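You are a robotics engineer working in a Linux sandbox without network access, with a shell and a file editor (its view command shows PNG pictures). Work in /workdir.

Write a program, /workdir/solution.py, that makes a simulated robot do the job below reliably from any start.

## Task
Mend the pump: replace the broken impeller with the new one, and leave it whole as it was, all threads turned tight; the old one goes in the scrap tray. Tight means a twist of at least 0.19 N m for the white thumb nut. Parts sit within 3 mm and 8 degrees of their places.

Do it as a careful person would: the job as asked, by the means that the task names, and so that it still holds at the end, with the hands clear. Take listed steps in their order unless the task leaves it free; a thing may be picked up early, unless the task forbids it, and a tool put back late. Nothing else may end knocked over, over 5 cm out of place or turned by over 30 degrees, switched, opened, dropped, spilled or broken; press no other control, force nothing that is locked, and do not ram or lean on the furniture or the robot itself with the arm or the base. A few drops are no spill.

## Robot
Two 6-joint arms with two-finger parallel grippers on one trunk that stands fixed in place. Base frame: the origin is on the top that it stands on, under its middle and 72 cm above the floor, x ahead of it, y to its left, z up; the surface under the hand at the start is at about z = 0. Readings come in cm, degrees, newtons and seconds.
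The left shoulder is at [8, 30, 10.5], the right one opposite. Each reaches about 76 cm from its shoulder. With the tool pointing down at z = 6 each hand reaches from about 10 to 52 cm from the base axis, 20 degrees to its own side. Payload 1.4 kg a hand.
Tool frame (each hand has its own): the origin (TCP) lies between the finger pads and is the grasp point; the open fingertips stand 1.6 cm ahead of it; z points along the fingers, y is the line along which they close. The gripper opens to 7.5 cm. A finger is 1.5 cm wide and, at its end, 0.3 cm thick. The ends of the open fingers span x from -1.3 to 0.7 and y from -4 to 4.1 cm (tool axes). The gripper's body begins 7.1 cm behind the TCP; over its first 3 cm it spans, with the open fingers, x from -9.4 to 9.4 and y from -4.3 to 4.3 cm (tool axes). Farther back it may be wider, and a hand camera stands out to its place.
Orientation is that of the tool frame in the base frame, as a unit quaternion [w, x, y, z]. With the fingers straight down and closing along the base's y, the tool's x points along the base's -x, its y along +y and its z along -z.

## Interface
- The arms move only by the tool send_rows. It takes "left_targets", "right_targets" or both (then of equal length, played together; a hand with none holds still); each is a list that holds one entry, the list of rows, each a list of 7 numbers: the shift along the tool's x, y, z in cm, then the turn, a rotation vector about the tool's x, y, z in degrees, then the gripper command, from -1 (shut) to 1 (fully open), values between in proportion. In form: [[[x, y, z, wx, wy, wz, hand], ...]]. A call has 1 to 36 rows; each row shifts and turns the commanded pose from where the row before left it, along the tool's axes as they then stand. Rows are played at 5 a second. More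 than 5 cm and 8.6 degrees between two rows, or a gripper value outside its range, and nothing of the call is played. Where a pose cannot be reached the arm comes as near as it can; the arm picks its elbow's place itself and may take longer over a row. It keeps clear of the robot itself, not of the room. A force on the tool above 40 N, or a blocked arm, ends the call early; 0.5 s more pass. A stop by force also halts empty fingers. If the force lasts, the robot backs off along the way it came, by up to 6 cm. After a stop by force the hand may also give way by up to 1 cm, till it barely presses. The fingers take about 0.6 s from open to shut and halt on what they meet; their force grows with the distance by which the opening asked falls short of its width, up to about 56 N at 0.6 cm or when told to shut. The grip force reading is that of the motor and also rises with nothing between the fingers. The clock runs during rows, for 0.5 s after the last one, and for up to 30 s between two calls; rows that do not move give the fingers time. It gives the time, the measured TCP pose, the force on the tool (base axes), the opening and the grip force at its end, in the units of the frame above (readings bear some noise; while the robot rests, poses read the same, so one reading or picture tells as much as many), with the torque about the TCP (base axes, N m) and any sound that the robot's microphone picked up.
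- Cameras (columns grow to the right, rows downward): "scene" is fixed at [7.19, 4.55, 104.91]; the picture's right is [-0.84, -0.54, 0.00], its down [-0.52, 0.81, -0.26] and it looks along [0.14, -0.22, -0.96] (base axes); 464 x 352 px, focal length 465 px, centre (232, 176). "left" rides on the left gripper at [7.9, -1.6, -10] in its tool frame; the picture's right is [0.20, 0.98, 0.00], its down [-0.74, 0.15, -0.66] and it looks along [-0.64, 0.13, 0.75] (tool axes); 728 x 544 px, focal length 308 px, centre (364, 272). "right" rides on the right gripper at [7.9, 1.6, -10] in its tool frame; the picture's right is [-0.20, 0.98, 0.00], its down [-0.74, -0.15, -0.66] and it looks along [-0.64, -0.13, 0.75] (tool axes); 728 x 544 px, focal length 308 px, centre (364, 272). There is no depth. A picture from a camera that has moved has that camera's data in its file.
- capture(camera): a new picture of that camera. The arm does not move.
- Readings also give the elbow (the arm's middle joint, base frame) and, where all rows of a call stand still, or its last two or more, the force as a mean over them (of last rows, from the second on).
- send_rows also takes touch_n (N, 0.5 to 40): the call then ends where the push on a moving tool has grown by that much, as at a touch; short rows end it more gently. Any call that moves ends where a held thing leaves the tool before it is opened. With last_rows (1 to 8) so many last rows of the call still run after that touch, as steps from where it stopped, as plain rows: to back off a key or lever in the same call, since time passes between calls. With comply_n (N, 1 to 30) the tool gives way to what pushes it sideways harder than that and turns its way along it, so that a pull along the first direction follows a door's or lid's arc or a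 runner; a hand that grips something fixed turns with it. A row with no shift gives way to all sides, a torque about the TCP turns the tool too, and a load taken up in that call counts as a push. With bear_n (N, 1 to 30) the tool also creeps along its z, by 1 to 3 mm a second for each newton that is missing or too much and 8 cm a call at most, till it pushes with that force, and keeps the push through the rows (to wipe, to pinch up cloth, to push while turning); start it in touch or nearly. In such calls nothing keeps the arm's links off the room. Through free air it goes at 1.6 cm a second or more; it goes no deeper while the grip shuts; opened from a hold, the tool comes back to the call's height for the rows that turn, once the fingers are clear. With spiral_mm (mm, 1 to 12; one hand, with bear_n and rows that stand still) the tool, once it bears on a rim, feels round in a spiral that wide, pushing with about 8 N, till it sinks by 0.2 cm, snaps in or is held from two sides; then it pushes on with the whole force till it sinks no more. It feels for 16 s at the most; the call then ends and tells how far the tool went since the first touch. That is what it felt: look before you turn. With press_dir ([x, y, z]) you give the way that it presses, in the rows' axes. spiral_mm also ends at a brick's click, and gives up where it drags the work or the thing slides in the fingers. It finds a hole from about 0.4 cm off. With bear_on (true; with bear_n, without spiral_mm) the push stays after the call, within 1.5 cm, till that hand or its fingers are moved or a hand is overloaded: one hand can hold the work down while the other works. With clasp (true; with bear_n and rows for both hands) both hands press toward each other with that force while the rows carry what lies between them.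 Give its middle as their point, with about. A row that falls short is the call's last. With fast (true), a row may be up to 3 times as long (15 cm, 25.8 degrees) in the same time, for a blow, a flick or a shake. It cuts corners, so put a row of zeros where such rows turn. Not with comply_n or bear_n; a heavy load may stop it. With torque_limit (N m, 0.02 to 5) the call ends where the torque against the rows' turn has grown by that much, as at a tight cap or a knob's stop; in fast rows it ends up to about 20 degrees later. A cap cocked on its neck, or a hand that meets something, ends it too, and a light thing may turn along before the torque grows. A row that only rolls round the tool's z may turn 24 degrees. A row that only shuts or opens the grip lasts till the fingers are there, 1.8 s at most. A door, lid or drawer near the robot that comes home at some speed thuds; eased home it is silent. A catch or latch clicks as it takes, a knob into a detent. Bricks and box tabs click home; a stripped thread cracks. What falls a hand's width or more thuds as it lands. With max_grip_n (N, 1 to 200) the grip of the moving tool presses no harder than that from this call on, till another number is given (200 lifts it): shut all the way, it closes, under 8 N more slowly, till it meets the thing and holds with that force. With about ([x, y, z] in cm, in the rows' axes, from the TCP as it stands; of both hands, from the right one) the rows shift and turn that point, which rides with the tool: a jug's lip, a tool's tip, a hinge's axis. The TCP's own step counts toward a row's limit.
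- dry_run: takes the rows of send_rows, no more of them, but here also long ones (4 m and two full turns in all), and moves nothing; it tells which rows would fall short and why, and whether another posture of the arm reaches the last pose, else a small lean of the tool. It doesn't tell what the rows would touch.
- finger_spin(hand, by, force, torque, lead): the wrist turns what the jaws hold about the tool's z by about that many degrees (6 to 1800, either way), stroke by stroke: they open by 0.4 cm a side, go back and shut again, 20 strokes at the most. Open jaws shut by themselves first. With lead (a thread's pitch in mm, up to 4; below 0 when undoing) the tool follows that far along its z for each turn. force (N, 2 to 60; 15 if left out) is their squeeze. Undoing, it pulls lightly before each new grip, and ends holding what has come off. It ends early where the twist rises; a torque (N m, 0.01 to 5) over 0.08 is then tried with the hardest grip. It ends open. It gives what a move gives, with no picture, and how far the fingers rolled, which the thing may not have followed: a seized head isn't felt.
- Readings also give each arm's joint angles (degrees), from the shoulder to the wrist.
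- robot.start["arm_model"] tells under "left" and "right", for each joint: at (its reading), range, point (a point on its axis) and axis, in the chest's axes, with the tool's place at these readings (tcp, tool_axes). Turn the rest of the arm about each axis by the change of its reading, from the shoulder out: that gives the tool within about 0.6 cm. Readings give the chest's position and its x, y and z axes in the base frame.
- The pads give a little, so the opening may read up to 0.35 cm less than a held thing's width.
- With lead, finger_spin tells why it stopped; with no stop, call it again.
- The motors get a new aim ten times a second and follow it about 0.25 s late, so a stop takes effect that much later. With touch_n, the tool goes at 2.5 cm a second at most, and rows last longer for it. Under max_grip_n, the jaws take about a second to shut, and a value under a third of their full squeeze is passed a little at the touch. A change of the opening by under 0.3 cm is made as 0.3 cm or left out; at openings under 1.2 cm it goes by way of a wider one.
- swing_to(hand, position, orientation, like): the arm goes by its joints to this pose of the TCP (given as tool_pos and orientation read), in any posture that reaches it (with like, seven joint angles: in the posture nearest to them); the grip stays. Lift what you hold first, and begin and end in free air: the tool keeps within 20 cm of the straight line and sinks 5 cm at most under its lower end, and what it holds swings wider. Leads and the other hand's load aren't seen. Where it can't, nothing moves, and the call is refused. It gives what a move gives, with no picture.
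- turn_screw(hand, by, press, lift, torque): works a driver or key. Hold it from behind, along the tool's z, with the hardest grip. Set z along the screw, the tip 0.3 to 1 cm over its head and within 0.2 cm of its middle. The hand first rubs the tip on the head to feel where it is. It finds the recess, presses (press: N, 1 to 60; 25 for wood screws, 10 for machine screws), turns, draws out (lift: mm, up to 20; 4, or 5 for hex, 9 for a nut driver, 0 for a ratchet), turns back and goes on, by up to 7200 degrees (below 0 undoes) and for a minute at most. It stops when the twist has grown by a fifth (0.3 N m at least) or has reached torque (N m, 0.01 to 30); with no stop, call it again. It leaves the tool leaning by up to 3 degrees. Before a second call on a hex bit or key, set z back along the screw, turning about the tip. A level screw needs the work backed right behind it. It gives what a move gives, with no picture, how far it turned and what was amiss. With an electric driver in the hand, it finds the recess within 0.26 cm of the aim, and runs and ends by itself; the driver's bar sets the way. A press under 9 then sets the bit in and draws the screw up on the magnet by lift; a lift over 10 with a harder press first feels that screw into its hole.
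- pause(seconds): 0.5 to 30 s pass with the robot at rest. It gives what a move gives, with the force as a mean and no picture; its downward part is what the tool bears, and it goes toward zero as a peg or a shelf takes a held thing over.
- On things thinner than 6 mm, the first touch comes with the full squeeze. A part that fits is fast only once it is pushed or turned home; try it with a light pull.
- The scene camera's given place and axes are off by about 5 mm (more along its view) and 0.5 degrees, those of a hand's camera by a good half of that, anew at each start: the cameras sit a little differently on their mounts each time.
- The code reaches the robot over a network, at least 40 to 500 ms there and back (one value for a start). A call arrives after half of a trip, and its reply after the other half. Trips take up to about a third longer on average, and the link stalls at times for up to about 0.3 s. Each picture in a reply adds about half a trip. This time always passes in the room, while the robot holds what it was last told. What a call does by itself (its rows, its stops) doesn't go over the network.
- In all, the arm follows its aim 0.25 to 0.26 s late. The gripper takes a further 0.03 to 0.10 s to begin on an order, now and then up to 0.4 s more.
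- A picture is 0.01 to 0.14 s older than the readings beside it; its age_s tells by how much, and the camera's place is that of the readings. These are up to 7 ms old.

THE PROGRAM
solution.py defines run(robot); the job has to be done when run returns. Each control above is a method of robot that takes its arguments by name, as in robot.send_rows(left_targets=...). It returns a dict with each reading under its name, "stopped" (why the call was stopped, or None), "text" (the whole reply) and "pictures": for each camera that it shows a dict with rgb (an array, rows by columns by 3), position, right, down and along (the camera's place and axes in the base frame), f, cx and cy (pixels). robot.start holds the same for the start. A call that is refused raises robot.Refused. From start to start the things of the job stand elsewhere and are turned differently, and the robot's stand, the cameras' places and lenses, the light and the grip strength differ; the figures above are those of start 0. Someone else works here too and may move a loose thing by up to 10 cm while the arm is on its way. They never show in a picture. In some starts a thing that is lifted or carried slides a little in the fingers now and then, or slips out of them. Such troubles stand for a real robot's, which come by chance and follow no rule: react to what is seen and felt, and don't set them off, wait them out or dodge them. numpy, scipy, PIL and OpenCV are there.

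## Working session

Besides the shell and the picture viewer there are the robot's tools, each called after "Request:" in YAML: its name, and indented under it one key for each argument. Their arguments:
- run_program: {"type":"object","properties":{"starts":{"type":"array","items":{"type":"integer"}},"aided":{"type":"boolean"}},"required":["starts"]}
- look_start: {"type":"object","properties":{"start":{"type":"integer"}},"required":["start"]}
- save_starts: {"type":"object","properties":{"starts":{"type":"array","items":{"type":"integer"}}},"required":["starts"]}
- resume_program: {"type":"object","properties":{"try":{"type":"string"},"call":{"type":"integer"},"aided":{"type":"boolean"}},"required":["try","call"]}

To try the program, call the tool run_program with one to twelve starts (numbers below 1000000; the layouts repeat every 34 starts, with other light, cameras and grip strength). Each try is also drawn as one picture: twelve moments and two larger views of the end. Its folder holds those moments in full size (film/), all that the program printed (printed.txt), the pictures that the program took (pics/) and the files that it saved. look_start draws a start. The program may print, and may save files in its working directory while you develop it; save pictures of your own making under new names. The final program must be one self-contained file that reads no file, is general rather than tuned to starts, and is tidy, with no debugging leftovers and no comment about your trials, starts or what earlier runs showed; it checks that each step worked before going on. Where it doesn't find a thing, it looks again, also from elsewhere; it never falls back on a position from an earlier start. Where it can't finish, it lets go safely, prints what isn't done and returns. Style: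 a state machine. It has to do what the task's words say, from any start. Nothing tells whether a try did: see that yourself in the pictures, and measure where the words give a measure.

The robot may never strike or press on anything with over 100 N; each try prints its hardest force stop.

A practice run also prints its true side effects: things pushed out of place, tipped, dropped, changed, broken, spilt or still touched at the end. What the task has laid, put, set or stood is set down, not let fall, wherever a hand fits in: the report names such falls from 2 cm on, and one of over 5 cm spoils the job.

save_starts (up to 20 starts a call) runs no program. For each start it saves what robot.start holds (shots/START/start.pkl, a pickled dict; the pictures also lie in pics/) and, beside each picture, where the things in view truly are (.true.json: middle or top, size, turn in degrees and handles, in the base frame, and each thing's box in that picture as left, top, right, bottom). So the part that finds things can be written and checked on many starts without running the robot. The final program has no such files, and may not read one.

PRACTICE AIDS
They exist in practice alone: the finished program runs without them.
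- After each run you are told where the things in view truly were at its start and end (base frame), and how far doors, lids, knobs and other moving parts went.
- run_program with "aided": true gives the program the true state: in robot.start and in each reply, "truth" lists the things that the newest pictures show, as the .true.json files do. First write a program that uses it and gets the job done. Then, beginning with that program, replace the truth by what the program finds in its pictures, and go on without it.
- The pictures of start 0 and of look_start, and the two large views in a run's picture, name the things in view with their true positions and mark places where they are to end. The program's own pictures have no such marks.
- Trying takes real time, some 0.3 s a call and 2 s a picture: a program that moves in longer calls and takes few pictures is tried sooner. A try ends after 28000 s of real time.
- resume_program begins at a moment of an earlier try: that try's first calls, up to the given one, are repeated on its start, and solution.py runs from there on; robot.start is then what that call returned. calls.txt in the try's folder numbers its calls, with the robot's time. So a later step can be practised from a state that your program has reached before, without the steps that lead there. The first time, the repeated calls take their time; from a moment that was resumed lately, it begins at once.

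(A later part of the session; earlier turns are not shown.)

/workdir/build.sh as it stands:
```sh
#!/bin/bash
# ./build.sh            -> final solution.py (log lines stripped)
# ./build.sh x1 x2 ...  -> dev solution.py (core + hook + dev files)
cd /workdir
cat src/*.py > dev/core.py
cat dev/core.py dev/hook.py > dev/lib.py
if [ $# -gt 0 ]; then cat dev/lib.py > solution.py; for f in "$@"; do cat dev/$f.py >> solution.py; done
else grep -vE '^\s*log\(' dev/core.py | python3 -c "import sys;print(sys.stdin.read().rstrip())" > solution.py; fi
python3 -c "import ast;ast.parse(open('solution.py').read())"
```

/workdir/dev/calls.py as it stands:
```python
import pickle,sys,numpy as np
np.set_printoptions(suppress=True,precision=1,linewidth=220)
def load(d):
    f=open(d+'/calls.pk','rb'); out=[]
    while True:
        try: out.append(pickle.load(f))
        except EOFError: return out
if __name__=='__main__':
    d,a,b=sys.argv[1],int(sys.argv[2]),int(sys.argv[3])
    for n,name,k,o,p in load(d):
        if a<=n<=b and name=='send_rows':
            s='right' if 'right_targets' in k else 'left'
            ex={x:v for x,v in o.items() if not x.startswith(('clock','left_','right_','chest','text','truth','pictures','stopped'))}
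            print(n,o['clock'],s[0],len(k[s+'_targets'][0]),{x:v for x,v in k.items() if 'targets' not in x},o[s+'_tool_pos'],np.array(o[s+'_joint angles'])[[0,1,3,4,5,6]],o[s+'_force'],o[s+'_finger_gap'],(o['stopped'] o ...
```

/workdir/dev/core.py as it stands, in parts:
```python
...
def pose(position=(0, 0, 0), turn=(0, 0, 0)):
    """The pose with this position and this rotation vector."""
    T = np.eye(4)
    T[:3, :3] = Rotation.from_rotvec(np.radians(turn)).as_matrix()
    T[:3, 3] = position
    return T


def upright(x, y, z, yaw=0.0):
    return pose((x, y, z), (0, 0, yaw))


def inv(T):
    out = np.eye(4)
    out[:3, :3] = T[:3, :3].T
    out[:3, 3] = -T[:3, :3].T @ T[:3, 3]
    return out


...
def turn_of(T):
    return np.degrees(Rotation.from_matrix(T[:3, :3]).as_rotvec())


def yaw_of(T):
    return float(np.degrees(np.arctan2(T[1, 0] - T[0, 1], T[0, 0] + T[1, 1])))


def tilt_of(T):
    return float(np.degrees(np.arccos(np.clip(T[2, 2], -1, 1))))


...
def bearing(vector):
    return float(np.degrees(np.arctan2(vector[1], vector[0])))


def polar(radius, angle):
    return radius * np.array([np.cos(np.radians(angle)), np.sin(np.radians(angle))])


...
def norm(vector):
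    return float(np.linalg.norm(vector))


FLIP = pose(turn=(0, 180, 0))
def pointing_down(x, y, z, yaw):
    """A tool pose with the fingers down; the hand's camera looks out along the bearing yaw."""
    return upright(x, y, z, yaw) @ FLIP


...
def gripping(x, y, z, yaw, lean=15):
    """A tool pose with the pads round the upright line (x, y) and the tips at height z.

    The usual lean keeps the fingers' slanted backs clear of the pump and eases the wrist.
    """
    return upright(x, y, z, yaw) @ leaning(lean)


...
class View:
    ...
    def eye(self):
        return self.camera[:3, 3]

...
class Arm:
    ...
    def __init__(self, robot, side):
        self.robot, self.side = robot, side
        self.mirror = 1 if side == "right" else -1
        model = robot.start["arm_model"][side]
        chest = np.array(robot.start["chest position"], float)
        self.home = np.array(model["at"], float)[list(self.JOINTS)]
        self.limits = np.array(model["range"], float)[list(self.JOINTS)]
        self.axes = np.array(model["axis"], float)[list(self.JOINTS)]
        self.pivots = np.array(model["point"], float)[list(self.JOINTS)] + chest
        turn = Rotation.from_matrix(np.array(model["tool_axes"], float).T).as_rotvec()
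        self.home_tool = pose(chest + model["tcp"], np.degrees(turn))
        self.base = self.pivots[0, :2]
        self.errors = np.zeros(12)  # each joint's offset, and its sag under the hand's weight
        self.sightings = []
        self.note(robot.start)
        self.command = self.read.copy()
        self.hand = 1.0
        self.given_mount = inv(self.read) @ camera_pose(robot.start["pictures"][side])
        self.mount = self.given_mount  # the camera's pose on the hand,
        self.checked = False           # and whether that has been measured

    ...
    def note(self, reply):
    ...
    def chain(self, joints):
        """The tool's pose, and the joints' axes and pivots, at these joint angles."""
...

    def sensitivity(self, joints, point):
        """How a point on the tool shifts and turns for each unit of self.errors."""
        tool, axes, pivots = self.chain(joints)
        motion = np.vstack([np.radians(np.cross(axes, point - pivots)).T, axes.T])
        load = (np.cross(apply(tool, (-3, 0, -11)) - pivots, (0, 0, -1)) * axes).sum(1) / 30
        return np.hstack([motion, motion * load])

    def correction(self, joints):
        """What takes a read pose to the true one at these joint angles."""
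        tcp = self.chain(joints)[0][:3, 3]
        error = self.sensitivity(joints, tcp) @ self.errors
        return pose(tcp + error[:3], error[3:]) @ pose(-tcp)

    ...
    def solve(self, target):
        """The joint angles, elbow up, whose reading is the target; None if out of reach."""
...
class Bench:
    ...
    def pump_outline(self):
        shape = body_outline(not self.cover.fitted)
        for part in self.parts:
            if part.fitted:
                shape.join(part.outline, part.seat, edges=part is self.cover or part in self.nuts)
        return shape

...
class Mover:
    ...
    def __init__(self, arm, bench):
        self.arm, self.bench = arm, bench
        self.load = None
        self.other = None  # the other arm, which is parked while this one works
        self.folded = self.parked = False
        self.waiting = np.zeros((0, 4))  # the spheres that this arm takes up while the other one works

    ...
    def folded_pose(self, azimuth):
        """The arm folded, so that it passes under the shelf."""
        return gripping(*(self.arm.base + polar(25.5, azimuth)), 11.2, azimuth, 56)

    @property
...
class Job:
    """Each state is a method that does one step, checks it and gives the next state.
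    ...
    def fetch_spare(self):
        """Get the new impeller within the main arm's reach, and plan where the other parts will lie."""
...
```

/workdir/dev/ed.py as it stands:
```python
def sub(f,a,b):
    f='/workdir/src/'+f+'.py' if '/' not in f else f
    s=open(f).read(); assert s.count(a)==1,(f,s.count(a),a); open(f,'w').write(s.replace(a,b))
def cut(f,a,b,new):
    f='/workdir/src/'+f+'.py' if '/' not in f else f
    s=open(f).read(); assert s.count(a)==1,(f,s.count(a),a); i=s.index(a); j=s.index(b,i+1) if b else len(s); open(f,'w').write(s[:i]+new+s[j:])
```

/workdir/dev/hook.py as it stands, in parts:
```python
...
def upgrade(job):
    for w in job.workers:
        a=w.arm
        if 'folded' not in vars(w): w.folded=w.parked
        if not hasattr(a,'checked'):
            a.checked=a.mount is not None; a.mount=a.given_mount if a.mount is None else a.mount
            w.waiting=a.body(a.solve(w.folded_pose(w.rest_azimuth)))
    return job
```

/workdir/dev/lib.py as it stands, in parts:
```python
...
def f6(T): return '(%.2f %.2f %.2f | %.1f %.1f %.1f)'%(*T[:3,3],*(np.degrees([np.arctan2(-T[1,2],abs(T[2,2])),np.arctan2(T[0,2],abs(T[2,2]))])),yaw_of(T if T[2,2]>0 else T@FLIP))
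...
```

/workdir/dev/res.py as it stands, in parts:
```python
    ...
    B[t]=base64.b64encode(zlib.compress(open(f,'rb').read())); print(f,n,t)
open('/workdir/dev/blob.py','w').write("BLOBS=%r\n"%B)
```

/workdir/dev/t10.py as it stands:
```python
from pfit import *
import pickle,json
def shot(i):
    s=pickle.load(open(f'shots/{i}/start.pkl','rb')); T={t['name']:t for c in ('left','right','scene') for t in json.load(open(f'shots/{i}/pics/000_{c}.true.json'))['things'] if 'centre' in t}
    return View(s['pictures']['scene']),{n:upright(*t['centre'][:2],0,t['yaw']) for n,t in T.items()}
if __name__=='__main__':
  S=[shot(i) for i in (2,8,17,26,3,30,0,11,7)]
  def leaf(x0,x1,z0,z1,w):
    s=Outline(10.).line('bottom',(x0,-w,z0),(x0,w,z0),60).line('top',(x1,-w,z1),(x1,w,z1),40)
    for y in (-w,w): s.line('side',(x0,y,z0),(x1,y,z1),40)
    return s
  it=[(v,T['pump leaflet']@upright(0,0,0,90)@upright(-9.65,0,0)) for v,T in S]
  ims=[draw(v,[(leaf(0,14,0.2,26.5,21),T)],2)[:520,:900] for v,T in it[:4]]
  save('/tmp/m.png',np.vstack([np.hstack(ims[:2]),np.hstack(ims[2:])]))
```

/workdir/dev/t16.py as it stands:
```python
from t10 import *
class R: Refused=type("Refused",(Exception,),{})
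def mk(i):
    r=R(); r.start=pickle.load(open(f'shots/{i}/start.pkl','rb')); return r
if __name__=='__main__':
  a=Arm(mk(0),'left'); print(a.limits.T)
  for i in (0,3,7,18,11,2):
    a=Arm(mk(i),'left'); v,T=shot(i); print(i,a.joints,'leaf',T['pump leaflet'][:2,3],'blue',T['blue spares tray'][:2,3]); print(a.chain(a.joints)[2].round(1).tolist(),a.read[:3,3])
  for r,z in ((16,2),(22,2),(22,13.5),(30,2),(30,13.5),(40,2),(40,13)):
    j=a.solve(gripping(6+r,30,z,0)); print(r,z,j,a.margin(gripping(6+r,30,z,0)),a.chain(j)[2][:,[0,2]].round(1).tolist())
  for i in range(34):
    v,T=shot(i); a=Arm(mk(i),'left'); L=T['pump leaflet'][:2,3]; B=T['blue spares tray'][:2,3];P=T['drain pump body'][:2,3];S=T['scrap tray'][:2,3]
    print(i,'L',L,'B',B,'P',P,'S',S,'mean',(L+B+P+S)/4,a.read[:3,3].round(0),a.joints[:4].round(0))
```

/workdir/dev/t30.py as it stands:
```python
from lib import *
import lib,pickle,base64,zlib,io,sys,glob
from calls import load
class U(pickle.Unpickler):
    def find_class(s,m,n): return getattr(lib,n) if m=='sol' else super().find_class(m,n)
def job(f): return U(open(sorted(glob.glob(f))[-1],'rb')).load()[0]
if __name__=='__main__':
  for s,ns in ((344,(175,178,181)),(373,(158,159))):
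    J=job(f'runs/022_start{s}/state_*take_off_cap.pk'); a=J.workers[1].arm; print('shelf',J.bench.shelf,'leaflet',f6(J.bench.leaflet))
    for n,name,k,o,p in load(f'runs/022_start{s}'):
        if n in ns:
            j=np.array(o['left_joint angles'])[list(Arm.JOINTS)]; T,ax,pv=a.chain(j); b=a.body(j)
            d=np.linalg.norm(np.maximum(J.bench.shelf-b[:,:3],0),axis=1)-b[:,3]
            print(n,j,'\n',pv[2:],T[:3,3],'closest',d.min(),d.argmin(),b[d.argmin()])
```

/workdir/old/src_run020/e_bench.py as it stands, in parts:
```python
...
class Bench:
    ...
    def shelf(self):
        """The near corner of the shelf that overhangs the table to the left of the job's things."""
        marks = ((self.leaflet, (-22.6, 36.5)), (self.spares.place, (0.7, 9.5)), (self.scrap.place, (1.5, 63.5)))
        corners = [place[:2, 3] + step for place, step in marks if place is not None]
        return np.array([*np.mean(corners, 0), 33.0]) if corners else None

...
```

```bash
cd /workdir; cat > dev/t44.py <<'EOF'
from t30 import *
for d in sorted(glob.glob(sys.argv[1])):
    J=job(d+'/state_*fetch_spare.pk'); a=J.main.arm; C=load(d)
    t=next(t for c in C for t in c[3].get('truth',[]) if t['name']=='drain pump body')
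    mid=J.bench.pump_outline().middle
    true=upright(*t['centre'][:2],0,t['yaw'])@pose(mid)
    o=''
    for j,seen,h,w in a.sightings[:3]:
        tool=a.chain(j)[0]; R=upright(0,0,0,bearing(tool[:2,3]-a.base))[:3,:3]
        E=true@inv(seen); e=R.T@((E@tool)-tool)[:3,3]; r=R.T@turn_of(E)
        c=a.correction(j); e2=R.T@((c@tool)-tool)[:3,3]
        o+=f' | {e.round(1)} {r.round(1)} est{e2.round(1)}'
    print(d[-3:],a.side[0],o)
EOF
python3 dev/t44.py 'runs/022_start*'
```

```text
340 r  | [ 0.1  0.1 -0.1] [-2.2 -1.  -0.7] est[ 0.3 -0.6 -0.1] | [ 0.3  0.2 -0.1] [-2.4 -1.2 -0.3] est[ 0.4 -0.7 -0.1] | [ 0.1 -0.1 -0.1] [-2.8 -0.8 -0.6] est[ 0.3 -0.7 -0.1]
342 l  | [-0.1 -0.9 -0. ] [-1.3 -1.4  5.1] est[ 0.7 -0.4 -0. ] | [-0.3 -0.5 -0.1] [-0.6 -0.1  5.4] est[ 0.4 -0.2 -0.1] | [ 0.2 -0.8 -0.1] [-0.6 -2.2  5.4] est[ 0.9 -0.3 -0.1]
343 r  | [-0.5 -0.6 -0.3] [ 0.   2.5 -2.3] est[-0.9 -0.  -0.3] | [-0.5 -0.7 -0.3] [ 0.2  2.1 -2.2] est[-0.8 -0.1 -0.3] | [-0.5 -0.6 -0.3] [-0.8  2.8 -2.1] est[-0.9 -0.1 -0.3]
344 r  | [-0.5 -0.5 -0.3] [-0.8  2.2 -0.7] est[-0.8 -0.2 -0.2] | [-0.5 -0.7 -0.2] [-0.4  2.1 -0.7] est[-0.7 -0.2 -0.2] | [-0.6 -0.5 -0.2] [-1.1  2.3 -0.4] est[-0.8 -0.2 -0.2]
348 l  | [-0.5  0.8 -0.3] [-0.1  3.4 -1.1] est[-1.1 -0.1 -0.3] | [-0.5  1.  -0.4] [-0.5  3.8 -0.9] est[-1.1 -0.1 -0.3] | [-0.6  0.8 -0.3] [ 0.1  3.8 -0.9] est[-1.1 -0.1 -0.3]
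349 r  | [-1.2 -1.7 -1. ] [0.5 5.7 1. ] est[-1.9  0.1 -0.9] | [-1.4 -1.7 -1.1] [0.4 5.9 0.8] est[-1.9  0.1 -1.1] | [-1.1 -1.7 -1.1] [0.3 5.6 1. ] est[-1.8  0.1 -1.1]
353 r  | [-0.2 -0.7 -0.4] [-0.   3.3  0.6] est[-1.1 -0.  -0.5] | [-0.4 -0.7 -0.5] [0.4 3.7 0.5] est[-1.2  0.1 -0.5] | [-0.  -0.8 -0.4] [-0.1  3.   0.5] est[-1.   0.1 -0.5]
357 l  | [-0.1 -0.1  0. ] [-1.1  0.3  2.7] est[-0.1 -0.3  0. ] | [-0.3 -0.1  0. ] [-0.5  0.6  2.9] est[-0.3 -0.3  0. ] | [-0.   0.1  0. ] [-1.  -0.3  3. ] est[-0.  -0.3  0. ]
361 r  | [0.8 2.  0.6] [ 0.2 -5.8 -3. ] est[2.  0.2 0.6] | [0.9 1.7 0.2] [-0.3 -6.5 -2.8] est[2.2 0.  0.3] | [0.4 1.7 0.2] [-0.5 -5.1 -2.8] est[1.9 0.  0.3]
372 r  | [-0.7 -1.3 -0.4] [-1.   3.4  2.4] est[-0.9 -0.3 -0.4] | [-0.9 -1.2 -0.4] [-0.6  3.9  2.1] est[-1.1 -0.2 -0.4] | [-0.5 -1.3 -0.4] [-1.3  2.8  2.3] est[-0.8 -0.2 -0.4]
373 r  | [0.1 0.5 0.4] [-0.2 -3.3 -3.4] est[ 1.3 -0.1  0.4] | [0.4 0.4 0.2] [-1.1 -4.4 -3.2] est[ 1.5 -0.2  0.2] | [0.  0.2 0.2] [-1.4 -2.3 -3.2] est[ 1.1 -0.2  0.3]
t60 l  | [ 0.4 -0.6  0. ] [ 0.7 -1.  -2.8] est[0.5 0.2 0. ] | [ 0.5 -0.7  0. ] [ 0.9 -1.9 -2.7] est[ 0.7  0.2 -0. ] | [ 0.2 -0.8 -0.1] [ 0.1 -1.3 -2.8] est[ 0.5  0.2 -0. ]
```

```bash
cd /workdir; cat > dev/t45.py <<'EOF'
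from t30 import *
def fit(a,S,rows_zero,ref):
    jr=a.solve(ref); Z=np.zeros((6,12)); Z[rows_zero]=a.sensitivity(jr,ref[:3,3])[rows_zero]
    rows=[np.diag(1/np.array([1.5]*6+[0.2,1.0,1.5,1.5,0.7,0.3]+[3.0,3.0,6.0]))]; vals=[np.zeros(15)]
    for joints,seen,height,weights in S:
        first=S[0][1] if weights[0] else seen
        level=upright(*first[:2,3],height,yaw_of(first))
        slope=np.hstack([a.sensitivity(joints,seen[:3,3])-Z,-np.eye(6)[:,[0,1,5]]])
        rows.append(slope*weights[:,None]); vals.append(np.concatenate([(level-seen)[:3,3],turn_of(level@inv(seen))])*weights)
    A,b=np.vstack(rows),np.concatenate(vals); x=np.linalg.lstsq(A,b,rcond=None)[0]
    return x[:12],Z,((A@x-b)**2).sum()
tot={}
for d in sorted(glob.glob(sys.argv[1])):
    J=job(d+'/state_*.pk'); C=load(d)
    for w in J.workers:
        a=w.arm; S=a.sightings
        if not S: continue
        name='drain pump body' if S[0][3][0] else 'new impeller'
        t=next(t for c in C for t in c[3].get('truth',[]) if t['name']==name)
        mid=J.bench.pump_outline().middle if name[0]=='d' else J.bench.new.outline.middle
        true=upright(*t['centre'][:2],0,t['yaw'])@pose(mid)
        o=''
        for tag,rz,ref in (('none',[],(40,13)),('xy',[0,1],(40,13)),('xyz',[0,1,2],(40,13)),('xy34',[0,1],(34,6))):
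            x,Z,chi=fit(a,S,rz,pointing_down(ref[0],a.base[1],ref[1]-1.6,0))
            j,seen=S[0][:2]; e=(a.sensitivity(j,seen[:3,3])-Z)@x
            r=true[:2,3]-seen[:2,3]-e[:2]; o+=f' | {tag} {r.round(1)} chi{chi:.0f}'
            tot.setdefault(tag,[]).append((norm(r),chi))
        print(d[-3:],a.side[0],name[:3],len(S),o)
for k,v in tot.items(): print(k,np.mean(v,0),np.max(v,0))
EOF
python3 dev/t45.py 'runs/022_start*'
```

```text
340 r dra 17  | none [-0.3  0.6] chi42 | xy [-0.1 -0.1] chi41 | xyz [-0.2  0.2] chi47 | xy34 [-0.2 -0.1] chi41
342 r new 1  | none [ 8.8 32.2] chi9 | xy [ 8.8 31.1] chi9 | xyz [ 8.3 30.9] chi8 | xy34 [ 8.6 31.1] chi9
342 l dra 11  | none [-0.7  0.5] chi20 | xy [-0.1  0.1] chi20 | xyz [-0.4 -0.4] chi23 | xy34 [-0.2  0.1] chi20
343 r dra 21  | none [0.9 0.1] chi33 | xy [-0.2  0.1] chi32 | xyz [-0.2 -0.1] chi30 | xy34 [-0.2  0.1] chi33
343 l new 4  | none [1.3 0.1] chi16 | xy [-0.1  0.3] chi16 | xyz [-0.1  0.1] chi20 | xy34 [-0.3  0.3] chi16
344 r dra 9  | none [0.7 0.3] chi11 | xy [-0.4  0.1] chi11 | xyz [-0.4 -0.1] chi10 | xy34 [-0.4  0.1] chi11
344 l new 4  | none [0.8 0.1] chi6 | xy [-0.1  0.1] chi6 | xyz [-0.2 -0.1] chi7 | xy34 [-0.2  0.1] chi6
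348 r new 1  | none [ 1.9 25.4] chi3 | xy [ 1.5 25. ] chi3 | xyz [ 1.  25.4] chi4 | xy34 [ 1.3 25. ] chi3
348 l dra 20  | none [1.4 0.2] chi29 | xy [-0.2  0.1] chi28 | xyz [-0.3  0.2] chi26 | xy34 [-0.3  0.1] chi28
349 r dra 4  | none [ 1.8 -0.4] chi10 | xy [-0.  -0.3] chi10 | xyz [-0.4  0.3] chi12 | xy34 [-0.2 -0.3] chi10
349 l new 3  | none [-0.8 -0.3] chi3 | xy [0.1 0.1] chi3 | xyz [0.  0.1] chi3 | xy34 [0.1 0.1] chi3
353 r dra 16  | none [1.2 0.1] chi29 | xy [0. 0.] chi29 | xyz [-0.   0.2] chi32 | xy34 [-0.1  0.1] chi29
353 l new 4  | none [ 0.8 -0.6] chi8 | xy [-0.1  0. ] chi8 | xyz [-0.2 -0.3] chi10 | xy34 [-0.2  0. ] chi8
357 r new 1  | none [-10.6  26.2] chi19 | xy [-9.6 25.2] chi19 | xyz [-10.7  25.5] chi18 | xy34 [-9.7 25.2] chi19
357 l dra 21  | none [0.3 0.1] chi42 | xy [ 0.  -0.2] chi42 | xyz [ 0.1 -0.3] chi42 | xy34 [ 0.  -0.2] chi42
361 r dra 14  | none [-2.6 -0.1] chi39 | xy [-0.1  0.1] chi39 | xyz [-0.2  0.5] chi40 | xy34 [-0.  0.] chi39
372 r dra 23  | none [1.3 0.1] chi33 | xy [-0.2 -0.2] chi32 | xyz [-0.2 -0.4] chi30 | xy34 [-0.3 -0.2] chi32
372 l new 3  | none [-2.7 -0.5] chi14 | xy [-0.4 -0.1] chi14 | xyz [-0.6  0.2] chi9 | xy34 [-0.2 -0.1] chi14
373 r dra 26  | none [-1.4 -0.1] chi82 | xy [-0.1 -0.1] chi82 | xyz [0.  0.2] chi84 | xy34 [-0.1 -0.1] chi82
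t60 l dra 9  | none [-0.9 -0.4] chi17 | xy [-0.4 -0.1] chi17 | xyz [-0.4 -0.3] chi18 | xy34 [-0.4 -0.1] chi17
none [ 5.4 23.2] [33.4 82. ]
xy [ 4.4 23.1] [32.3 81.7]
xyz [ 4.5 23.7] [31.9 83.7]
xy34 [ 4.4 23.1] [32.3 81.7]
```

```bash
cd /workdir; cat > /tmp/e9.py <<'EOF'
import sys; sys.path.insert(0,'/workdir/dev')
from ed import *
sub('d_arm','''        self.sightings = []
        self.note(robot.start)
''','''        self.sightings = []
        ahead = pointing_down(*(self.base + (34, 0)), 11.4, 0)
        self.datum = self.influence(self.solve(ahead), ahead[:3, 3]) * np.c_[[1, 1, 0, 0, 0, 0]]
        self.note(robot.start)
''')
sub('d_arm','''    def sensitivity(self, joints, point):
        """How a point on the tool shifts and turns for each unit of self.errors."""
''','''    def influence(self, joints, point):
        """How a point on the tool shifts and turns for each unit of self.errors."""
''')
sub('d_arm','''    def correction(self, joints):
''','''    def sensitivity(self, joints, point):
        """The same as against the readings, whose x and y are right with the hand straight ahead."""
        return self.influence(joints, point) - self.datum

    def correction(self, joints):
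''')
sub('f1_mover','''        """The arm folded, so that it passes under the shelf."""
        return gripping(*(self.arm.base + polar(25.5, azimuth)), 11.2, azimuth, 56)
''','''        """The arm folded as far as its readings allow, so that it passes under the shelf."""
        read = gripping(*(self.arm.base + polar(25.5, azimuth)), 11.2, azimuth, 56)
        return self.arm.correction(self.arm.solve(read)) @ read
''')
sub('/workdir/dev/hook.py','''        if 'folded' not in vars(w)''','''        if not hasattr(a,'datum'):
            ahead=pointing_down(*(a.base+(34,0)),11.4,0); a.datum=a.influence(a.solve(ahead),ahead[:3,3])*np.c_[[1,1,0,0,0,0]]
        if 'folded' not in vars(w)''')
EOF
python3 /tmp/e9.py; ./build.sh xa; (timeout 570 python3 dev/mock.py $(seq 0 16) > /tmp/m1.txt 2>&1 &) ; timeout 570 python3 dev/mock.py $(seq 17 33) > /tmp/m2.txt 2>&1; sleep 5; cut -c1-200 /tmp/m1.txt /tmp/m2.txt
```

```text
0 sim 998s calls 398 cpu 20s apart 2.3 shelf -6.0 The pump is mended. |  [] ['use', 'park', 'stand_by', 'glide', '(30.53 24.79 14.70 | 7.2 34.2 -21.2)', 14]
1 sim 1073s calls 434 cpu 20s apart 2.6 shelf 1.9 The pump is mended. |  [] ['use', 'park', 'stand_by', 'glide', '(30.14 24.12 14.50 | 0.6 0.3 -0.5)', 10]
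2 sim 1124s calls 467 cpu 27s apart 2.6 shelf 3.3 The pump is mended. |  [] 
3 sim 1054s calls 420 cpu 20s apart 2.3 shelf 2.1 The pump is mended. |  [] ['use', 'park', 'stand_by', 'glide', '(30.10 24.06 14.50 | 0.7 0.3 -0.6)', 9]
4 sim 1026s calls 410 cpu 31s apart 2.6 shelf -2.7 The pump is mended. |  [] ['use', 'park', 'stand_by', 'glide', '(23.70 23.32 14.75 | 7.6 28.2 -26.5)', 14]
5 sim 1088s calls 437 cpu 21s apart 2.6 shelf 2.1 The pump is mended. |  [] ['use', 'park', 'stand_by', 'glide', '(30.09 24.14 14.50 | 0.5 0.2 -0.3)', 10]
6 sim 1078s calls 436 cpu 21s apart 2.3 shelf 1.2 The pump is mended. |  [] ['use', 'park', 'stand_by', 'glide', '(30.16 24.13 14.50 | 0.6 0.5 -0.5)', 10]
7 sim 1000s calls 396 cpu 19s apart 2.4 shelf -2.9 The pump is mended. |  [] ['use', 'park', 'stand_by', 'glide', '(25.08 24.57 14.70 | 7.8 34.0 -21.6)', 14]
8 sim 1014s calls 409 cpu 28s apart 3.3 shelf 2.7 The pump is mended. |  [] 
9 sim 1075s calls 431 cpu 20s apart 2.8 shelf 0.7 The pump is mended. |  [] ['use', 'park', 'stand_by', 'glide', '(30.08 24.12 14.50 | 0.5 0.2 -0.5)', 10]
10 sim 1058s calls 422 cpu 22s apart 2.4 shelf 1.0 The pump is mended. |  [] ['use', 'park', 'stand_by', 'glide', '(30.15 24.13 14.50 | 0.6 0.3 -0.5)', 9]
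11 sim 994s calls 396 cpu 18s apart 2.2 shelf -4.1 The pump is mended. |  [] ['use', 'park', 'stand_by', 'glide', '(23.69 23.33 14.75 | 7.6 28.1 -26.5)', 14]
12 sim 1059s calls 422 cpu 19s apart 2.6 shelf -3.0 The pump is mended. |  [] ['use', 'park', 'stand_by', 'glide', '(23.74 23.33 14.75 | 7.6 28.2 -26.5)', 14]
13 sim 1059s calls 420 cpu 18s apart 2.5 shelf -3.0 The pump is mended. |  [] ['use', 'park', 'stand_by', 'glide', '(25.07 24.56 14.70 | 7.9 34.0 -21.6)', 14]
14 sim 1056s calls 422 cpu 19s apart 2.5 shelf 2.2 The pump is mended. |  [] ['use', 'park', 'stand_by', 'glide', '(30.13 24.08 14.50 | 0.7 0.3 -0.6)', 9]
15 sim 1020s calls 408 cpu 26s apart 2.3 shelf -2.9 The pump is mended. |  [] ['use', 'park', 'stand_by', 'glide', '(23.75 23.32 14.75 | 7.6 28.3 -26.6)', 14]
17 sim 1012s calls 407 cpu 26s apart 3.3 shelf 2.3 The pump is mended. |  [] 
18 sim 1077s calls 433 cpu 20s apart 2.8 shelf -3.4 The pump is mended. |  [] ['use', 'park', 'stand_by', 'glide', '(26.98 26.53 14.66 | 5.5 37.8 -12.7)', 14]
19 sim 1050s calls 420 cpu 21s apart 3.0 shelf -3.9 The pump is mended. |  [] ['use', 'park', 'stand_by', 'glide', '(24.93 24.48 14.72 | 7.1 31.4 -21.3)', 14]
20 sim 1061s calls 422 cpu 21s apart 2.5 shelf -4.1 The pump is mended. |  [] ['use', 'park', 'stand_by', 'glide', '(28.19 27.59 14.61 | 4.8 44.1 -8.4)', 14]
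21 sim 1060s calls 421 cpu 21s apart 2.6 shelf -3.0 The pump is mended. |  [] ['use', 'park', 'stand_by', 'glide', '(23.76 23.33 14.75 | 7.6 28.3 -26.5)', 14]
22 sim 1088s calls 439 cpu 21s apart 2.3 shelf 2.1 The pump is mended. |  [] ['use', 'park', 'stand_by', 'glide', '(39.95 29.59 14.50 | 0.5 0.5 0.5)', 14]
23 sim 1057s calls 420 cpu 21s apart 2.4 shelf -2.6 The pump is mended. |  [] ['use', 'park', 'stand_by', 'glide', '(28.04 27.60 14.63 | 4.5 42.5 -8.4)', 14]
24 sim 1056s calls 422 cpu 20s apart 2.3 shelf 1.8 The pump is mended. |  [] ['use', 'park', 'stand_by', 'glide', '(30.10 24.15 14.50 | 0.5 0.3 -0.7)', 10]
25 sim 1048s calls 420 cpu 20s apart 2.5 shelf -3.6 The pump is mended. |  [] ['use', 'park', 'stand_by', 'glide', '(24.96 24.45 14.72 | 7.1 31.4 -21.3)', 14]
26 sim 1006s calls 407 cpu 28s apart 1.8 shelf 3.6 The pump is mended. |  [] 
27 sim 1056s calls 420 cpu 22s apart 2.4 shelf 1.4 The pump is mended. |  [] ['use', 'park', 'stand_by', 'glide', '(30.10 24.17 14.50 | 0.5 0.3 -0.6)', 10]
28 sim 1062s calls 422 cpu 22s apart 2.5 shelf 2.5 The pump is mended. |  [] 
29 sim 1056s calls 420 cpu 18s apart 2.7 shelf 1.6 The pump is mended. |  [] ['use', 'park', 'stand_by', 'glide', '(30.07 24.14 14.50 | 0.6 0.2 -0.3)', 10]
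30 sim 1009s calls 408 cpu 25s apart 3.3 shelf 2.9 The pump is mended. |  [] 
31 sim 1054s calls 420 cpu 17s apart 2.4 shelf 1.7 The pump is mended. |  [] ['use', 'park', 'stand_by', 'glide', '(30.11 24.19 14.50 | 0.5 0.3 -0.3)', 10]
32 sim 1062s calls 426 cpu 19s apart 2.4 shelf -3.1 The pump is mended. |  [] ['use', 'park', 'stand_by', 'glide', '(24.97 24.49 14.72 | 7.0 31.3 -21.3)', 14]
33 sim 1003s calls 400 cpu 17s apart 2.1 shelf -4.0 The pump is mended. |  [] ['use', 'park', 'stand_by', 'glide', '(25.06 24.57 14.70 | 7.8 33.9 -21.6)', 14]
```

```bash
cd /workdir; cat /tmp/m1.txt | tail -1 | cut -c1-200; cat dev/mock.py; python3 dev/calls.py runs/022_start340 1 8 | cut -c1-220;  python3 dev/calls.py runs/022_start344 1 8 | cut -c1-220
```

```text
16 sim 1064s calls 422 cpu 20s apart 3.2 shelf -3.2 The pump is mended. |  [] ['use', 'park', 'stand_by', 'glide', '(25.07 24.57 14.70 | 7.9 34.0 -21.5)', 14]
"""Offline control-flow check: perfect arm, perfect vision, crude contacts. usage: mock.py layouts..."""
import sys,os,io,time,traceback,contextlib
from t16 import *
import lib
lib.KEEP[0]=False; lib.checkpoint=lambda *a,**k:None
_log=[]
def mlog(tag,x=None,*a):
    if isinstance(x,Exception) and not isinstance(x,Trouble): traceback.print_exc()
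    _log.append((tag,x.state.__name__ if type(x).__name__=='Job' else ''))
lib.log=mlog
class Mock:
    Refused=type("Refused",(Exception,),{})
    def __init__(s,i,tight=True):
        s.start=mk(i).start; s.r=dict(s.start); s.t=0; s.n=0; s.tight=tight; s.held=False; s.notes=[]; s.minapart=99; s.minshelf=99
    def bind(s,job):
        s.job=job; s.W={w.arm.side:w for w in job.workers}; s.T={k:w.arm.read.copy() for k,w in s.W.items()}; s.J={k:w.arm.joints.copy() for k,w in s.W.items()}
    def capture(s,camera):
        p=dict(s.start['pictures'][camera]); s.t+=0.6; s.n+=1
        if camera!='scene':
            C=s.T[camera]@s.W[camera].arm.given_mount; p.update(position=C[:3,3],right=C[:3,0],down=C[:3,1],along=C[:3,2])
        return dict(s.r,pictures={camera:p})
    def send_rows(s,**k):
        side='left' if 'left_targets' in k else 'right'; rows=k[side+'_targets'][0]; w=s.W[side]; a=w.arm; b=s.job.bench; T=s.T[side]; s.n+=1
        assert 1<=len(rows)<=36; m=3 if k.get('fast') else 1; stop=None; r={x:v for x,v in s.r.items() if 'out of reach' not in x}; gap=r[side+'_finger_gap']
        tq=0; F=np.zeros(3)
        for row in rows:
            if norm(row[:3])>5*m or norm(row[3:6])>8.6*m: raise s.Refused('row too long')
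            N=T@pose(row[:3],row[3:6]); j=a.solve(N); s.t+=0.2
            if j is None or np.minimum(j-a.limits[:,0],a.limits[:,1]-j).min()<0: r['out of reach']=1; s.notes.append(f'OOR {s.job.state.__name__} {side} {f6(N)} {j}'); break
            up=(N-T)[2,3]; P=w.load
            if P and k.get('touch_n') and up<0 and P.lowest(N@P.held)<b.floor((N@P.held)[:2,3]): stop='touch'; break
            T=N; s.J[side]=j; o=s.W['left' if side=='right' else 'right']
            if b.shelf is not None and not w.arm.chain(j)[0][2,2]>-0.6: 
                sr=b.shelf_room(a.body(j))
                if sr<s.minshelf: s.minshelf=sr; s.where=[f.name for f in traceback.extract_stack()[-7:-3]]+[f6(T),int(np.argmin(np.linalg.norm(np.maximum(b.shelf-a.body(j)[:,:3],0),axis=1)-a.body(j)[:,3]))]
            s.minapart=min(s.minapart,apart(a.body(j),o.arm.body(s.J[o.arm.side])))
            want=(row[6]+1)*3.75
            near=[p for p in b.parts if p is P or (p.fitted or p.place is not None) and norm(apply(b.pump@p.seat if p.fitted else p.place,(0,0,p.hold))-(T@inv(LEANING))[:3,3])<1.2] if b.pump is not None else []
            gap=max([want]+[p.width for p in near])
            for nut in b.nuts:
                if nut in near and nut.fitted and gap<2.5:
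                    nut._u=getattr(nut,'_u',0)-row[5]*(-1)*(-1) if False else getattr(nut,'_u',0)+turn_of(T@inv(T@inv(pose(row[:3],row[3:6]))))[2]
                    tq=0.07+0.0135*max(-nut._u,0)
                    if k.get('torque_limit') and tq>k['torque_limit']: stop='torque'; nut._u=0
            if stop: break
        if k.get('bear_n'):
            if w.load:
                P=w.load; h=(T@P.held)[2,3]-P.seat[2,3]-b.pump[2,3]-(0.6 if P in b.nuts else 0); T=shifted(T,(0,0,-h)); P._u=2160-120
            s.J[side]=a.solve(T)
        s.T[side]=T
        if k.get('bear_n'): s.T[side]=shifted(T,(0,0,-k['bear_n']/26))
        if w.load is b.cap and s.tight:
            lift=(T@b.cap.held)[2,3]-9.5
            if s.held and lift*26>24: s.tight=False
            else: F[2]=-min(26*lift,19.5+s.held*9); T=shifted(T,(0,0,F[2]/26))
        if w.folded and b.pump is not None:
            tip=apply(T,(0,0,1.6)); depth=RIM-tip[2] if norm(tip[:2]-b.pump[:2,3])<9 else 0
            if depth>0: F[2]=3.5*depth; T=shifted(T,(0,0,depth))
            s.held=F[2]>10
        r[side+'_force']=F; q=Rotation.from_matrix(T[:3,:3]).as_quat(); ja=np.zeros(7); ja[list(a.JOINTS)]=s.J[side]; s.t+=0.8
        r.update({side+'_tool_pos':T[:3,3],side+'_orientation':[q[3],*q[:3]],side+'_joint angles':ja,side+'_finger_gap':gap,side+'_wrist_torque':[0,0,tq],'stopped':stop,'clock':s.t,'text':''})
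        s.r=r; return r
good=lambda place:Fit(place,100,.9,.9)
View.find=lambda s,o,prior,*a,**k:good(prior)
View.locate=lambda s,o,prior,*a,**k:good(prior)
Bench.is_part=lambda *a:True
def comes_off(s):
    n=min(s.bench.nuts,key=lambda n:norm(s.stud(n)-s.grip[:3,3])); return getattr(n,'_u',0)>=2160
Fitter.comes_off=comes_off
def play(i,**k):
    R=Mock(i,**k); J=Job(R); R.bind(J); v,T=shot(i); b=J.bench
    def fp(view): b.pump=T['drain pump body']; return True
    def fl(view): b.leaflet=T['pump leaflet']@upright(0,0,0,90)@upright(-9.65,0,0); return True
    def ft(tray,n):
        def f(view): tray.place=upright(*T[n][:2,3],0,yaw_of(T[n])); return R.n>1 or i%2 or tray is b.spares
        return f
    b.find_pump,b.find_leaflet,b.scrap.find,b.spares.find=fp,fl,ft(b.scrap,'scrap tray'),ft(b.spares,'blue spares tray')
    out=io.StringIO(); t=time.time()
    try:
        with contextlib.redirect_stdout(out): J.run()
    except Exception: traceback.print_exc()
    print(i,f'sim {R.t:.0f}s calls {R.n} cpu {time.time()-t:.0f}s apart {R.minapart:.1f} shelf {R.minshelf:.1f}',out.getvalue().replace('\n',' | ')[:400],R.notes[:2],R.where if R.minshelf<2.3 else "",flush=True)
if __name__=='__main__':
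    for i in map(int,sys.argv[1:]): play(i)
2 8.7 r 13 {} [23.44, -39.96, 14.92] [-29.8  -5.9 104.6  81.1  90.1   0.4] [1.6, -1.7, 1.2] 7.5  {"right joints allow a turn about the tool's z of": [120.0, -120.0]}
4 10.8 l 7 {} [30.85, 30.43, 12.87] [ -1.1 -49.3 148.5  23.9  89.7  -0.4] [1.7, -1.4, 1.2] 7.5  {"left joints allow a turn about the tool's z of": [130.0, -120.0]}
5 11.6 r 1 {} [23.43, -39.95, 14.91] [-29.7  -5.9 104.7  81.1  90.1   0.3] [2.5, -0.4, 1.0] 7.5  {"right joints allow a turn about the tool's z of": [120.0, -120.0]}
6 13.7 r 8 {} [26.71, -41.87, 14.85] [-29.8   2.5  96.7  80.8  90.1   0.3] [-2.6, 1.4, -2.4] 7.5  {"right joints allow a turn about the tool's z of": [120.0, -120.0]}
8 19.5 r 24 {'fast': True} [20.39, -16.0, 15.71] [ 43.9 -19.4 112.6  71.6  89.4  -0.6] [1.7, 1.1, 1.0] 7.5  {"right joints allow a turn about the tool's z of": [130.0, -130.0]}
2 7.1 l 4 {} [30.56, 30.83, 12.55] [ -2.1 -49.5 148.8  24.6  89.9   0.5] [-0.5, -0.3, 0.2] 7.51  {"left joints allow a turn about the tool's z of": [130.0, -130.0]}
3 8.0 r 1 {} [39.99, -29.58, 13.07] [ 0.3 24.9 72.8 81.9 89.4  0.7] [-0.8, 0.7, 0.2] 7.51  {"right joints allow a turn about the tool's z of": [120.0, -120.0]}
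4 11.2 r 13 {} [26.73, -41.85, 15.01] [-29.9   3.   96.   81.6  89.8   0.5] [3.3, -1.6, 1.2] 7.51  {"right joints allow a turn about the tool's z of": [120.0, -120.0]}
6 17.3 r 24 {'fast': True} [23.17, -13.54, 15.64] [ 43.5 -11.6 107.2  69.1  89.7   0.8] [-0.2, 1.0, -0.7] 7.51  {"right joints allow a turn about the tool's z of": [120.0, -130.0]}
8 21.8 r 16 {'fast': True} [22.76, -12.85, 16.02] [ 45.1 -10.1 104.7  78.  103.1  70.4] [-1.3, -2.3, -1.6] 7.51  {"right joints allow a turn about the tool's z of": [40.0, -200.0]}
```

```bash
cd /workdir; grep -n "def folded" -A4 old/src_run022/f1_mover.py | head -30; grep -n "def park" -A10 old/src_run022/f1_mover.py; cat > /tmp/q.py <<'EOF'
import sys; sys.path.insert(0,'dev')
from t16 import *
for i in range(34):
    J=Job(mk(i)); v,T=shot(i)
    print(i,[f6(w.arm.read)+str(w.arm.joints.round()) for w in J.workers],round(T['pump leaflet'][1,3]+36.5,1))
EOF
python3 /tmp/q.py | cut -c1-230
```

```text
122:    def folded_pose(self, azimuth):
123-        """The arm folded, so that it passes under the shelf."""
124-        return gripping(*(self.arm.base + polar(25.5, azimuth)), 11.2, azimuth, 56)
125-
126-    @property
127:    def folded(self):
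128-        return self.arm.tool[2, 2] > -0.6
129-
130-    @property
131-    def rest_azimuth(self):
162:    def park(self):
163-        """Fold the arm, and swing it out of the other one's way."""
164-        if not self.parked:
165-            if not self.folded:
166-                self.stand_by()
167-            self.swing_folded(self.rest_azimuth)
168-            self.parked = True
169-
170-    # ---- looking
171-
172-    def check_camera(self):
0 ['(39.96 -29.66 13.07 | -0.5 0.3 -0.5)[ 0. 25. 73. 82. 90.  1.]', '(39.60 29.99 10.80 | -0.8 56.6 0.8)[  0. -23. 143.   3.  91.   1.]'] 22.2
1 ['(40.00 -29.70 13.06 | -0.5 0.5 -0.6)[ 0. 25. 73. 82. 90.  1.]', '(30.14 24.12 13.68 | 0.6 0.3 -0.5)[11.  4. 98. 78. 90. 11.]'] 34.5
2 ['(40.00 -29.65 13.10 | -0.5 0.6 -0.6)[ 0. 25. 73. 82. 90.  1.]', '(39.93 29.67 13.00 | 0.5 0.3 0.3)[ 0. 25. 73. 82. 90.  1.]'] 40.9
3 ['(39.94 -29.60 13.06 | -0.6 0.5 -0.5)[ 0. 25. 73. 82. 89.  1.]', '(30.10 24.06 12.98 | 0.7 0.3 -0.6)[ 12.   4. 100.  76.  89.  11.]'] 32.9
4 ['(39.99 -29.58 13.07 | -0.6 0.6 -0.5)[ 0. 25. 73. 82. 89.  1.]', '(30.49 29.66 12.62 | 1.0 56.5 0.1)[  1. -50. 149.  25.  90.   1.]'] 20.7
5 ['(39.90 -29.67 13.16 | -0.3 0.3 -0.5)[ 0. 25. 73. 82. 90.  1.]', '(30.09 24.14 13.84 | 0.5 0.2 -0.3)[11.  4. 98. 78. 90. 11.]'] 33.0
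6 ['(39.97 -29.69 13.08 | -0.3 0.3 -0.6)[ 0. 25. 73. 82. 90.  1.]', '(30.16 24.13 13.00 | 0.6 0.5 -0.5)[ 11.   4. 100.  76.  90.  11.]'] 31.0
7 ['(39.93 -29.64 13.09 | -0.5 0.5 -0.5)[ 0. 25. 73. 82. 90.  1.]', '(30.50 29.65 12.62 | 1.0 56.4 0.1)[  1. -50. 149.  25.  90.   1.]'] 24.8
8 ['(39.90 -29.71 13.07 | -0.3 0.3 -0.5)[ 0. 25. 73. 82. 90.  1.]', '(40.01 29.59 11.43 | 0.3 0.6 0.5)[ 0. 24. 77. 78. 90.  1.]'] 53.1
9 ['(39.96 -29.66 13.06 | -0.5 0.5 -0.6)[ 0. 25. 73. 82. 90.  1.]', '(30.08 24.12 14.45 | 0.5 0.2 -0.5)[12.  4. 96. 80. 90. 11.]'] 31.7
10 ['(39.95 -29.66 13.09 | -0.5 0.3 -0.6)[ 0. 25. 73. 82. 90.  1.]', '(30.15 24.13 12.99 | 0.6 0.3 -0.5)[ 11.   4. 100.  76.  90.  11.]'] 32.3
11 ['(39.93 -29.67 13.09 | -0.5 0.5 -0.5)[ 0. 25. 73. 82. 90.  1.]', '(30.47 29.66 12.59 | 0.9 56.3 0.3)[  1. -50. 149.  25.  90.   1.]'] 21.1
12 ['(39.95 -29.66 13.07 | -0.5 0.3 -0.3)[ 0. 25. 73. 82. 90.  1.]', '(30.54 29.70 13.15 | 1.0 56.5 0.1)[  0. -50. 148.  26.  90.   1.]'] 21.9
13 ['(39.95 -29.62 13.07 | -0.5 0.3 -0.3)[ 0. 25. 73. 82. 90.  1.]', '(30.49 29.62 12.57 | 1.2 56.5 0.1)[  1. -50. 149.  24.  90.   1.]'] 24.3
14 ['(40.00 -29.68 13.06 | -0.3 0.6 -0.5)[ 0. 25. 73. 82. 90.  1.]', '(30.13 24.08 12.98 | 0.7 0.3 -0.6)[ 12.   4. 100.  76.  89.  11.]'] 33.8
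15 ['(39.96 -29.75 13.07 | -0.5 0.5 0.5)[ 0. 25. 73. 82. 90. -0.]', '(30.58 29.66 13.32 | 1.0 56.7 0.1)[  1. -50. 148.  26.  90.   1.]'] 21.2
16 ['(39.97 -29.59 13.08 | -0.6 0.5 -0.3)[ 0. 25. 73. 82. 89.  1.]', '(30.49 29.65 12.61 | 1.1 56.5 0.3)[  1. -50. 149.  25.  90.   1.]'] 21.7
17 ['(39.91 -29.70 13.05 | -0.3 0.3 -0.6)[ 0. 25. 73. 82. 90.  1.]', '(39.97 29.67 13.20 | 0.5 0.5 0.5)[ 0. 25. 72. 82. 90.  1.]'] 50.4
18 ['(39.90 -29.67 13.09 | -0.6 0.5 -0.5)[ 0. 25. 73. 82. 90.  1.]', '(30.51 29.68 12.64 | 1.0 56.5 0.1)[  1. -50. 149.  25.  90.   1.]'] 28.5
19 ['(39.95 -29.61 13.06 | -0.6 0.5 -0.6)[ 0. 25. 73. 82. 89.  1.]', '(30.48 29.67 12.66 | 1.1 56.5 0.3)[  1. -50. 149.  25.  90.   1.]'] 24.6
20 ['(39.92 -29.69 13.09 | -0.5 0.5 -0.5)[ 0. 25. 73. 82. 90.  1.]', '(30.55 29.68 12.69 | 0.8 56.5 0.4)[  0. -50. 149.  25.  90.   1.]'] 27.9
21 ['(39.73 -29.59 12.99 | -0.6 -0.6 -0.5)[ 0. 25. 73. 83. 89.  1.]', '(30.59 29.68 13.45 | 0.9 56.7 0.3)[  1. -50. 147.  26.  90.   1.]'] 22.6
22 ['(39.94 -29.68 13.06 | -0.5 0.3 -0.5)[ 0. 25. 73. 82. 90.  1.]', '(39.95 29.59 12.68 | 0.5 0.5 0.5)[ 0. 25. 74. 81. 90.  1.]'] 35.8
23 ['(39.94 -29.59 13.08 | -0.6 0.3 -0.5)[ 0. 25. 73. 82. 89.  1.]', '(30.48 29.64 13.00 | 1.1 56.5 0.0)[  1. -50. 148.  25.  90.   1.]'] 29.4
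24 ['(39.98 -29.71 13.07 | -0.5 0.5 -0.5)[ 0. 25. 73. 82. 90.  1.]', '(30.10 24.15 12.98 | 0.5 0.3 -0.7)[ 12.   4. 100.  76.  90.  11.]'] 31.1
25 ['(39.94 -29.63 13.06 | -0.5 0.3 -0.5)[ 0. 25. 73. 82. 90.  1.]', '(30.50 29.65 12.68 | 1.1 56.5 0.3)[  1. -50. 149.  25.  90.   1.]'] 23.4
26 ['(39.93 -29.67 13.06 | -0.5 0.3 -0.3)[ 0. 25. 73. 82. 90.  1.]', '(39.97 29.60 13.04 | 0.6 0.5 0.3)[ 0. 25. 73. 82. 89.  1.]'] 46.9
27 ['(39.95 -29.68 13.07 | -0.5 0.3 -0.6)[ 0. 25. 73. 82. 90.  1.]', '(30.10 24.17 12.98 | 0.5 0.3 -0.6)[ 11.   4. 100.  76.  90.  11.]'] 31.6
28 ['(40.00 -29.66 13.07 | -0.5 0.5 -0.5)[ 0. 25. 73. 82. 90.  1.]', '(30.09 24.11 13.75 | 0.6 0.3 -0.6)[12.  4. 98. 78. 90. 11.]'] 32.3
29 ['(39.99 -29.69 13.06 | -0.3 0.5 -0.5)[ 0. 25. 73. 82. 90.  1.]', '(30.07 24.14 12.96 | 0.6 0.2 -0.3)[ 11.   4. 100.  76.  89.  11.]'] 31.4
30 ['(39.95 -29.65 13.05 | -0.6 0.3 -0.5)[ 0. 25. 73. 82. 89.  1.]', '(39.92 29.62 13.02 | 0.3 0.3 0.5)[ 0. 25. 73. 82. 90.  1.]'] 50.6
31 ['(39.96 -29.67 13.08 | -0.5 0.3 -0.3)[ 0. 25. 73. 82. 90.  1.]', '(30.11 24.19 12.99 | 0.5 0.3 -0.3)[ 11.   4. 100.  76.  90.  11.]'] 31.3
32 ['(39.95 -29.63 13.09 | -0.6 0.5 -0.5)[ 0. 25. 73. 82. 89.  1.]', '(30.52 29.67 12.54 | 0.9 56.3 0.3)[  1. -50. 149.  24.  90.   1.]'] 23.1
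33 ['(39.94 -29.68 13.04 | -0.6 0.3 0.2)[ 0. 25. 73. 82. 89.  0.]', '(30.48 29.65 12.60 | 1.0 56.3 0.1)[  1. -50. 149.  25.  90.   1.]'] 22.9
```

```bash
cd /workdir; cat > /tmp/e10.py <<'EOF'
import sys; sys.path.insert(0,'/workdir/dev')
from ed import *
sub('f1_mover','''        self.folded = self.parked = False
''','''        self.folded = tilt_of(arm.read @ FLIP) > 45
        self.parked = False
''')
EOF
python3 /tmp/e10.py; ./build.sh xa; (timeout 570 python3 dev/mock.py $(seq 0 2 33) > /tmp/m1.txt 2>&1 &) ; timeout 570 python3 dev/mock.py $(seq 1 2 33) > /tmp/m2.txt 2>&1; sleep 45; sort -n /tmp/m1.txt /tmp/m2.txt | cut -c1-170 | sed 's/The pump is mended. |  \[\]/OK/'
```

```text
0 sim 991s calls 397 cpu 19s apart 2.3 shelf 3.0 OK 
1 sim 1073s calls 434 cpu 20s apart 2.6 shelf 1.9 OK ['use', 'park', 'stand_by', 'glide', '(30.14 24.12 14.50 | 0.6 0.3 -0.5)', 10]
2 sim 1124s calls 467 cpu 27s apart 2.6 shelf 3.3 OK 
3 sim 1054s calls 420 cpu 20s apart 2.3 shelf 2.1 OK ['use', 'park', 'stand_by', 'glide', '(30.10 24.06 14.50 | 0.7 0.3 -0.6)', 9]
4 sim 1019s calls 409 cpu 29s apart 2.6 shelf 4.2 OK 
5 sim 1088s calls 437 cpu 20s apart 2.6 shelf 2.1 OK ['use', 'park', 'stand_by', 'glide', '(30.09 24.14 14.50 | 0.5 0.2 -0.3)', 10]
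6 sim 1078s calls 436 cpu 19s apart 2.3 shelf 1.2 OK ['use', 'park', 'stand_by', 'glide', '(30.16 24.13 14.50 | 0.6 0.5 -0.5)', 10]
7 sim 993s calls 395 cpu 18s apart 2.4 shelf 3.0 OK 
8 sim 1014s calls 409 cpu 27s apart 3.3 shelf 2.7 OK 
9 sim 1075s calls 431 cpu 18s apart 2.8 shelf 0.7 OK ['use', 'park', 'stand_by', 'glide', '(30.08 24.12 14.50 | 0.5 0.2 -0.5)', 10]
10 sim 1058s calls 422 cpu 21s apart 2.4 shelf 1.0 OK ['use', 'park', 'stand_by', 'glide', '(30.15 24.13 14.50 | 0.6 0.3 -0.5)', 9]
11 sim 987s calls 395 cpu 18s apart 2.2 shelf 2.2 OK ['fit_in', 'bring', 'travel', 'glide', '(23.83 12.61 9.54 | -14.7 3.4 77.4)', 14]
12 sim 1052s calls 421 cpu 19s apart 2.6 shelf 2.2 OK ['lay_down', 'hold_over', 'travel', 'glide', '(24.53 13.54 9.48 | -2.4 14.8 9.0)', 12]
13 sim 1052s calls 419 cpu 21s apart 2.5 shelf 2.7 OK 
14 sim 1056s calls 422 cpu 21s apart 2.5 shelf 2.2 OK ['use', 'park', 'stand_by', 'glide', '(30.13 24.08 14.50 | 0.7 0.3 -0.6)', 9]
15 sim 1013s calls 407 cpu 27s apart 2.3 shelf 4.6 OK 
16 sim 1058s calls 421 cpu 20s apart 3.2 shelf 2.4 OK 
17 sim 1012s calls 407 cpu 26s apart 3.3 shelf 2.3 OK 
18 sim 1072s calls 432 cpu 21s apart 2.8 shelf 3.6 OK 
19 sim 1044s calls 419 cpu 21s apart 3.0 shelf 3.2 OK 
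20 sim 1055s calls 421 cpu 20s apart 2.5 shelf 3.5 OK 
21 sim 1053s calls 420 cpu 21s apart 2.6 shelf 2.9 OK 
22 sim 1088s calls 439 cpu 20s apart 2.3 shelf 2.1 OK ['use', 'park', 'stand_by', 'glide', '(39.95 29.59 14.50 | 0.5 0.5 0.5)', 14]
23 sim 1051s calls 419 cpu 21s apart 2.4 shelf 3.2 OK 
24 sim 1056s calls 422 cpu 19s apart 2.3 shelf 1.8 OK ['use', 'park', 'stand_by', 'glide', '(30.10 24.15 14.50 | 0.5 0.3 -0.7)', 10]
25 sim 1042s calls 419 cpu 19s apart 2.5 shelf 3.1 OK 
26 sim 1006s calls 407 cpu 27s apart 1.8 shelf 3.6 OK 
27 sim 1056s calls 420 cpu 21s apart 2.4 shelf 1.4 OK ['use', 'park', 'stand_by', 'glide', '(30.10 24.17 14.50 | 0.5 0.3 -0.6)', 10]
28 sim 1062s calls 422 cpu 22s apart 2.5 shelf 2.5 OK 
29 sim 1056s calls 420 cpu 20s apart 2.7 shelf 1.6 OK ['use', 'park', 'stand_by', 'glide', '(30.07 24.14 14.50 | 0.6 0.2 -0.3)', 10]
30 sim 1009s calls 408 cpu 27s apart 3.3 shelf 2.9 OK 
31 sim 1054s calls 420 cpu 19s apart 2.4 shelf 1.7 OK ['use', 'park', 'stand_by', 'glide', '(30.11 24.19 14.50 | 0.5 0.3 -0.3)', 10]
32 sim 1056s calls 425 cpu 20s apart 2.4 shelf 2.3 OK 
33 sim 997s calls 399 cpu 19s apart 2.1 shelf 2.9 OK 
```

```bash
cd /workdir; ./build.sh blob xa
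```

```text
(no output)
```

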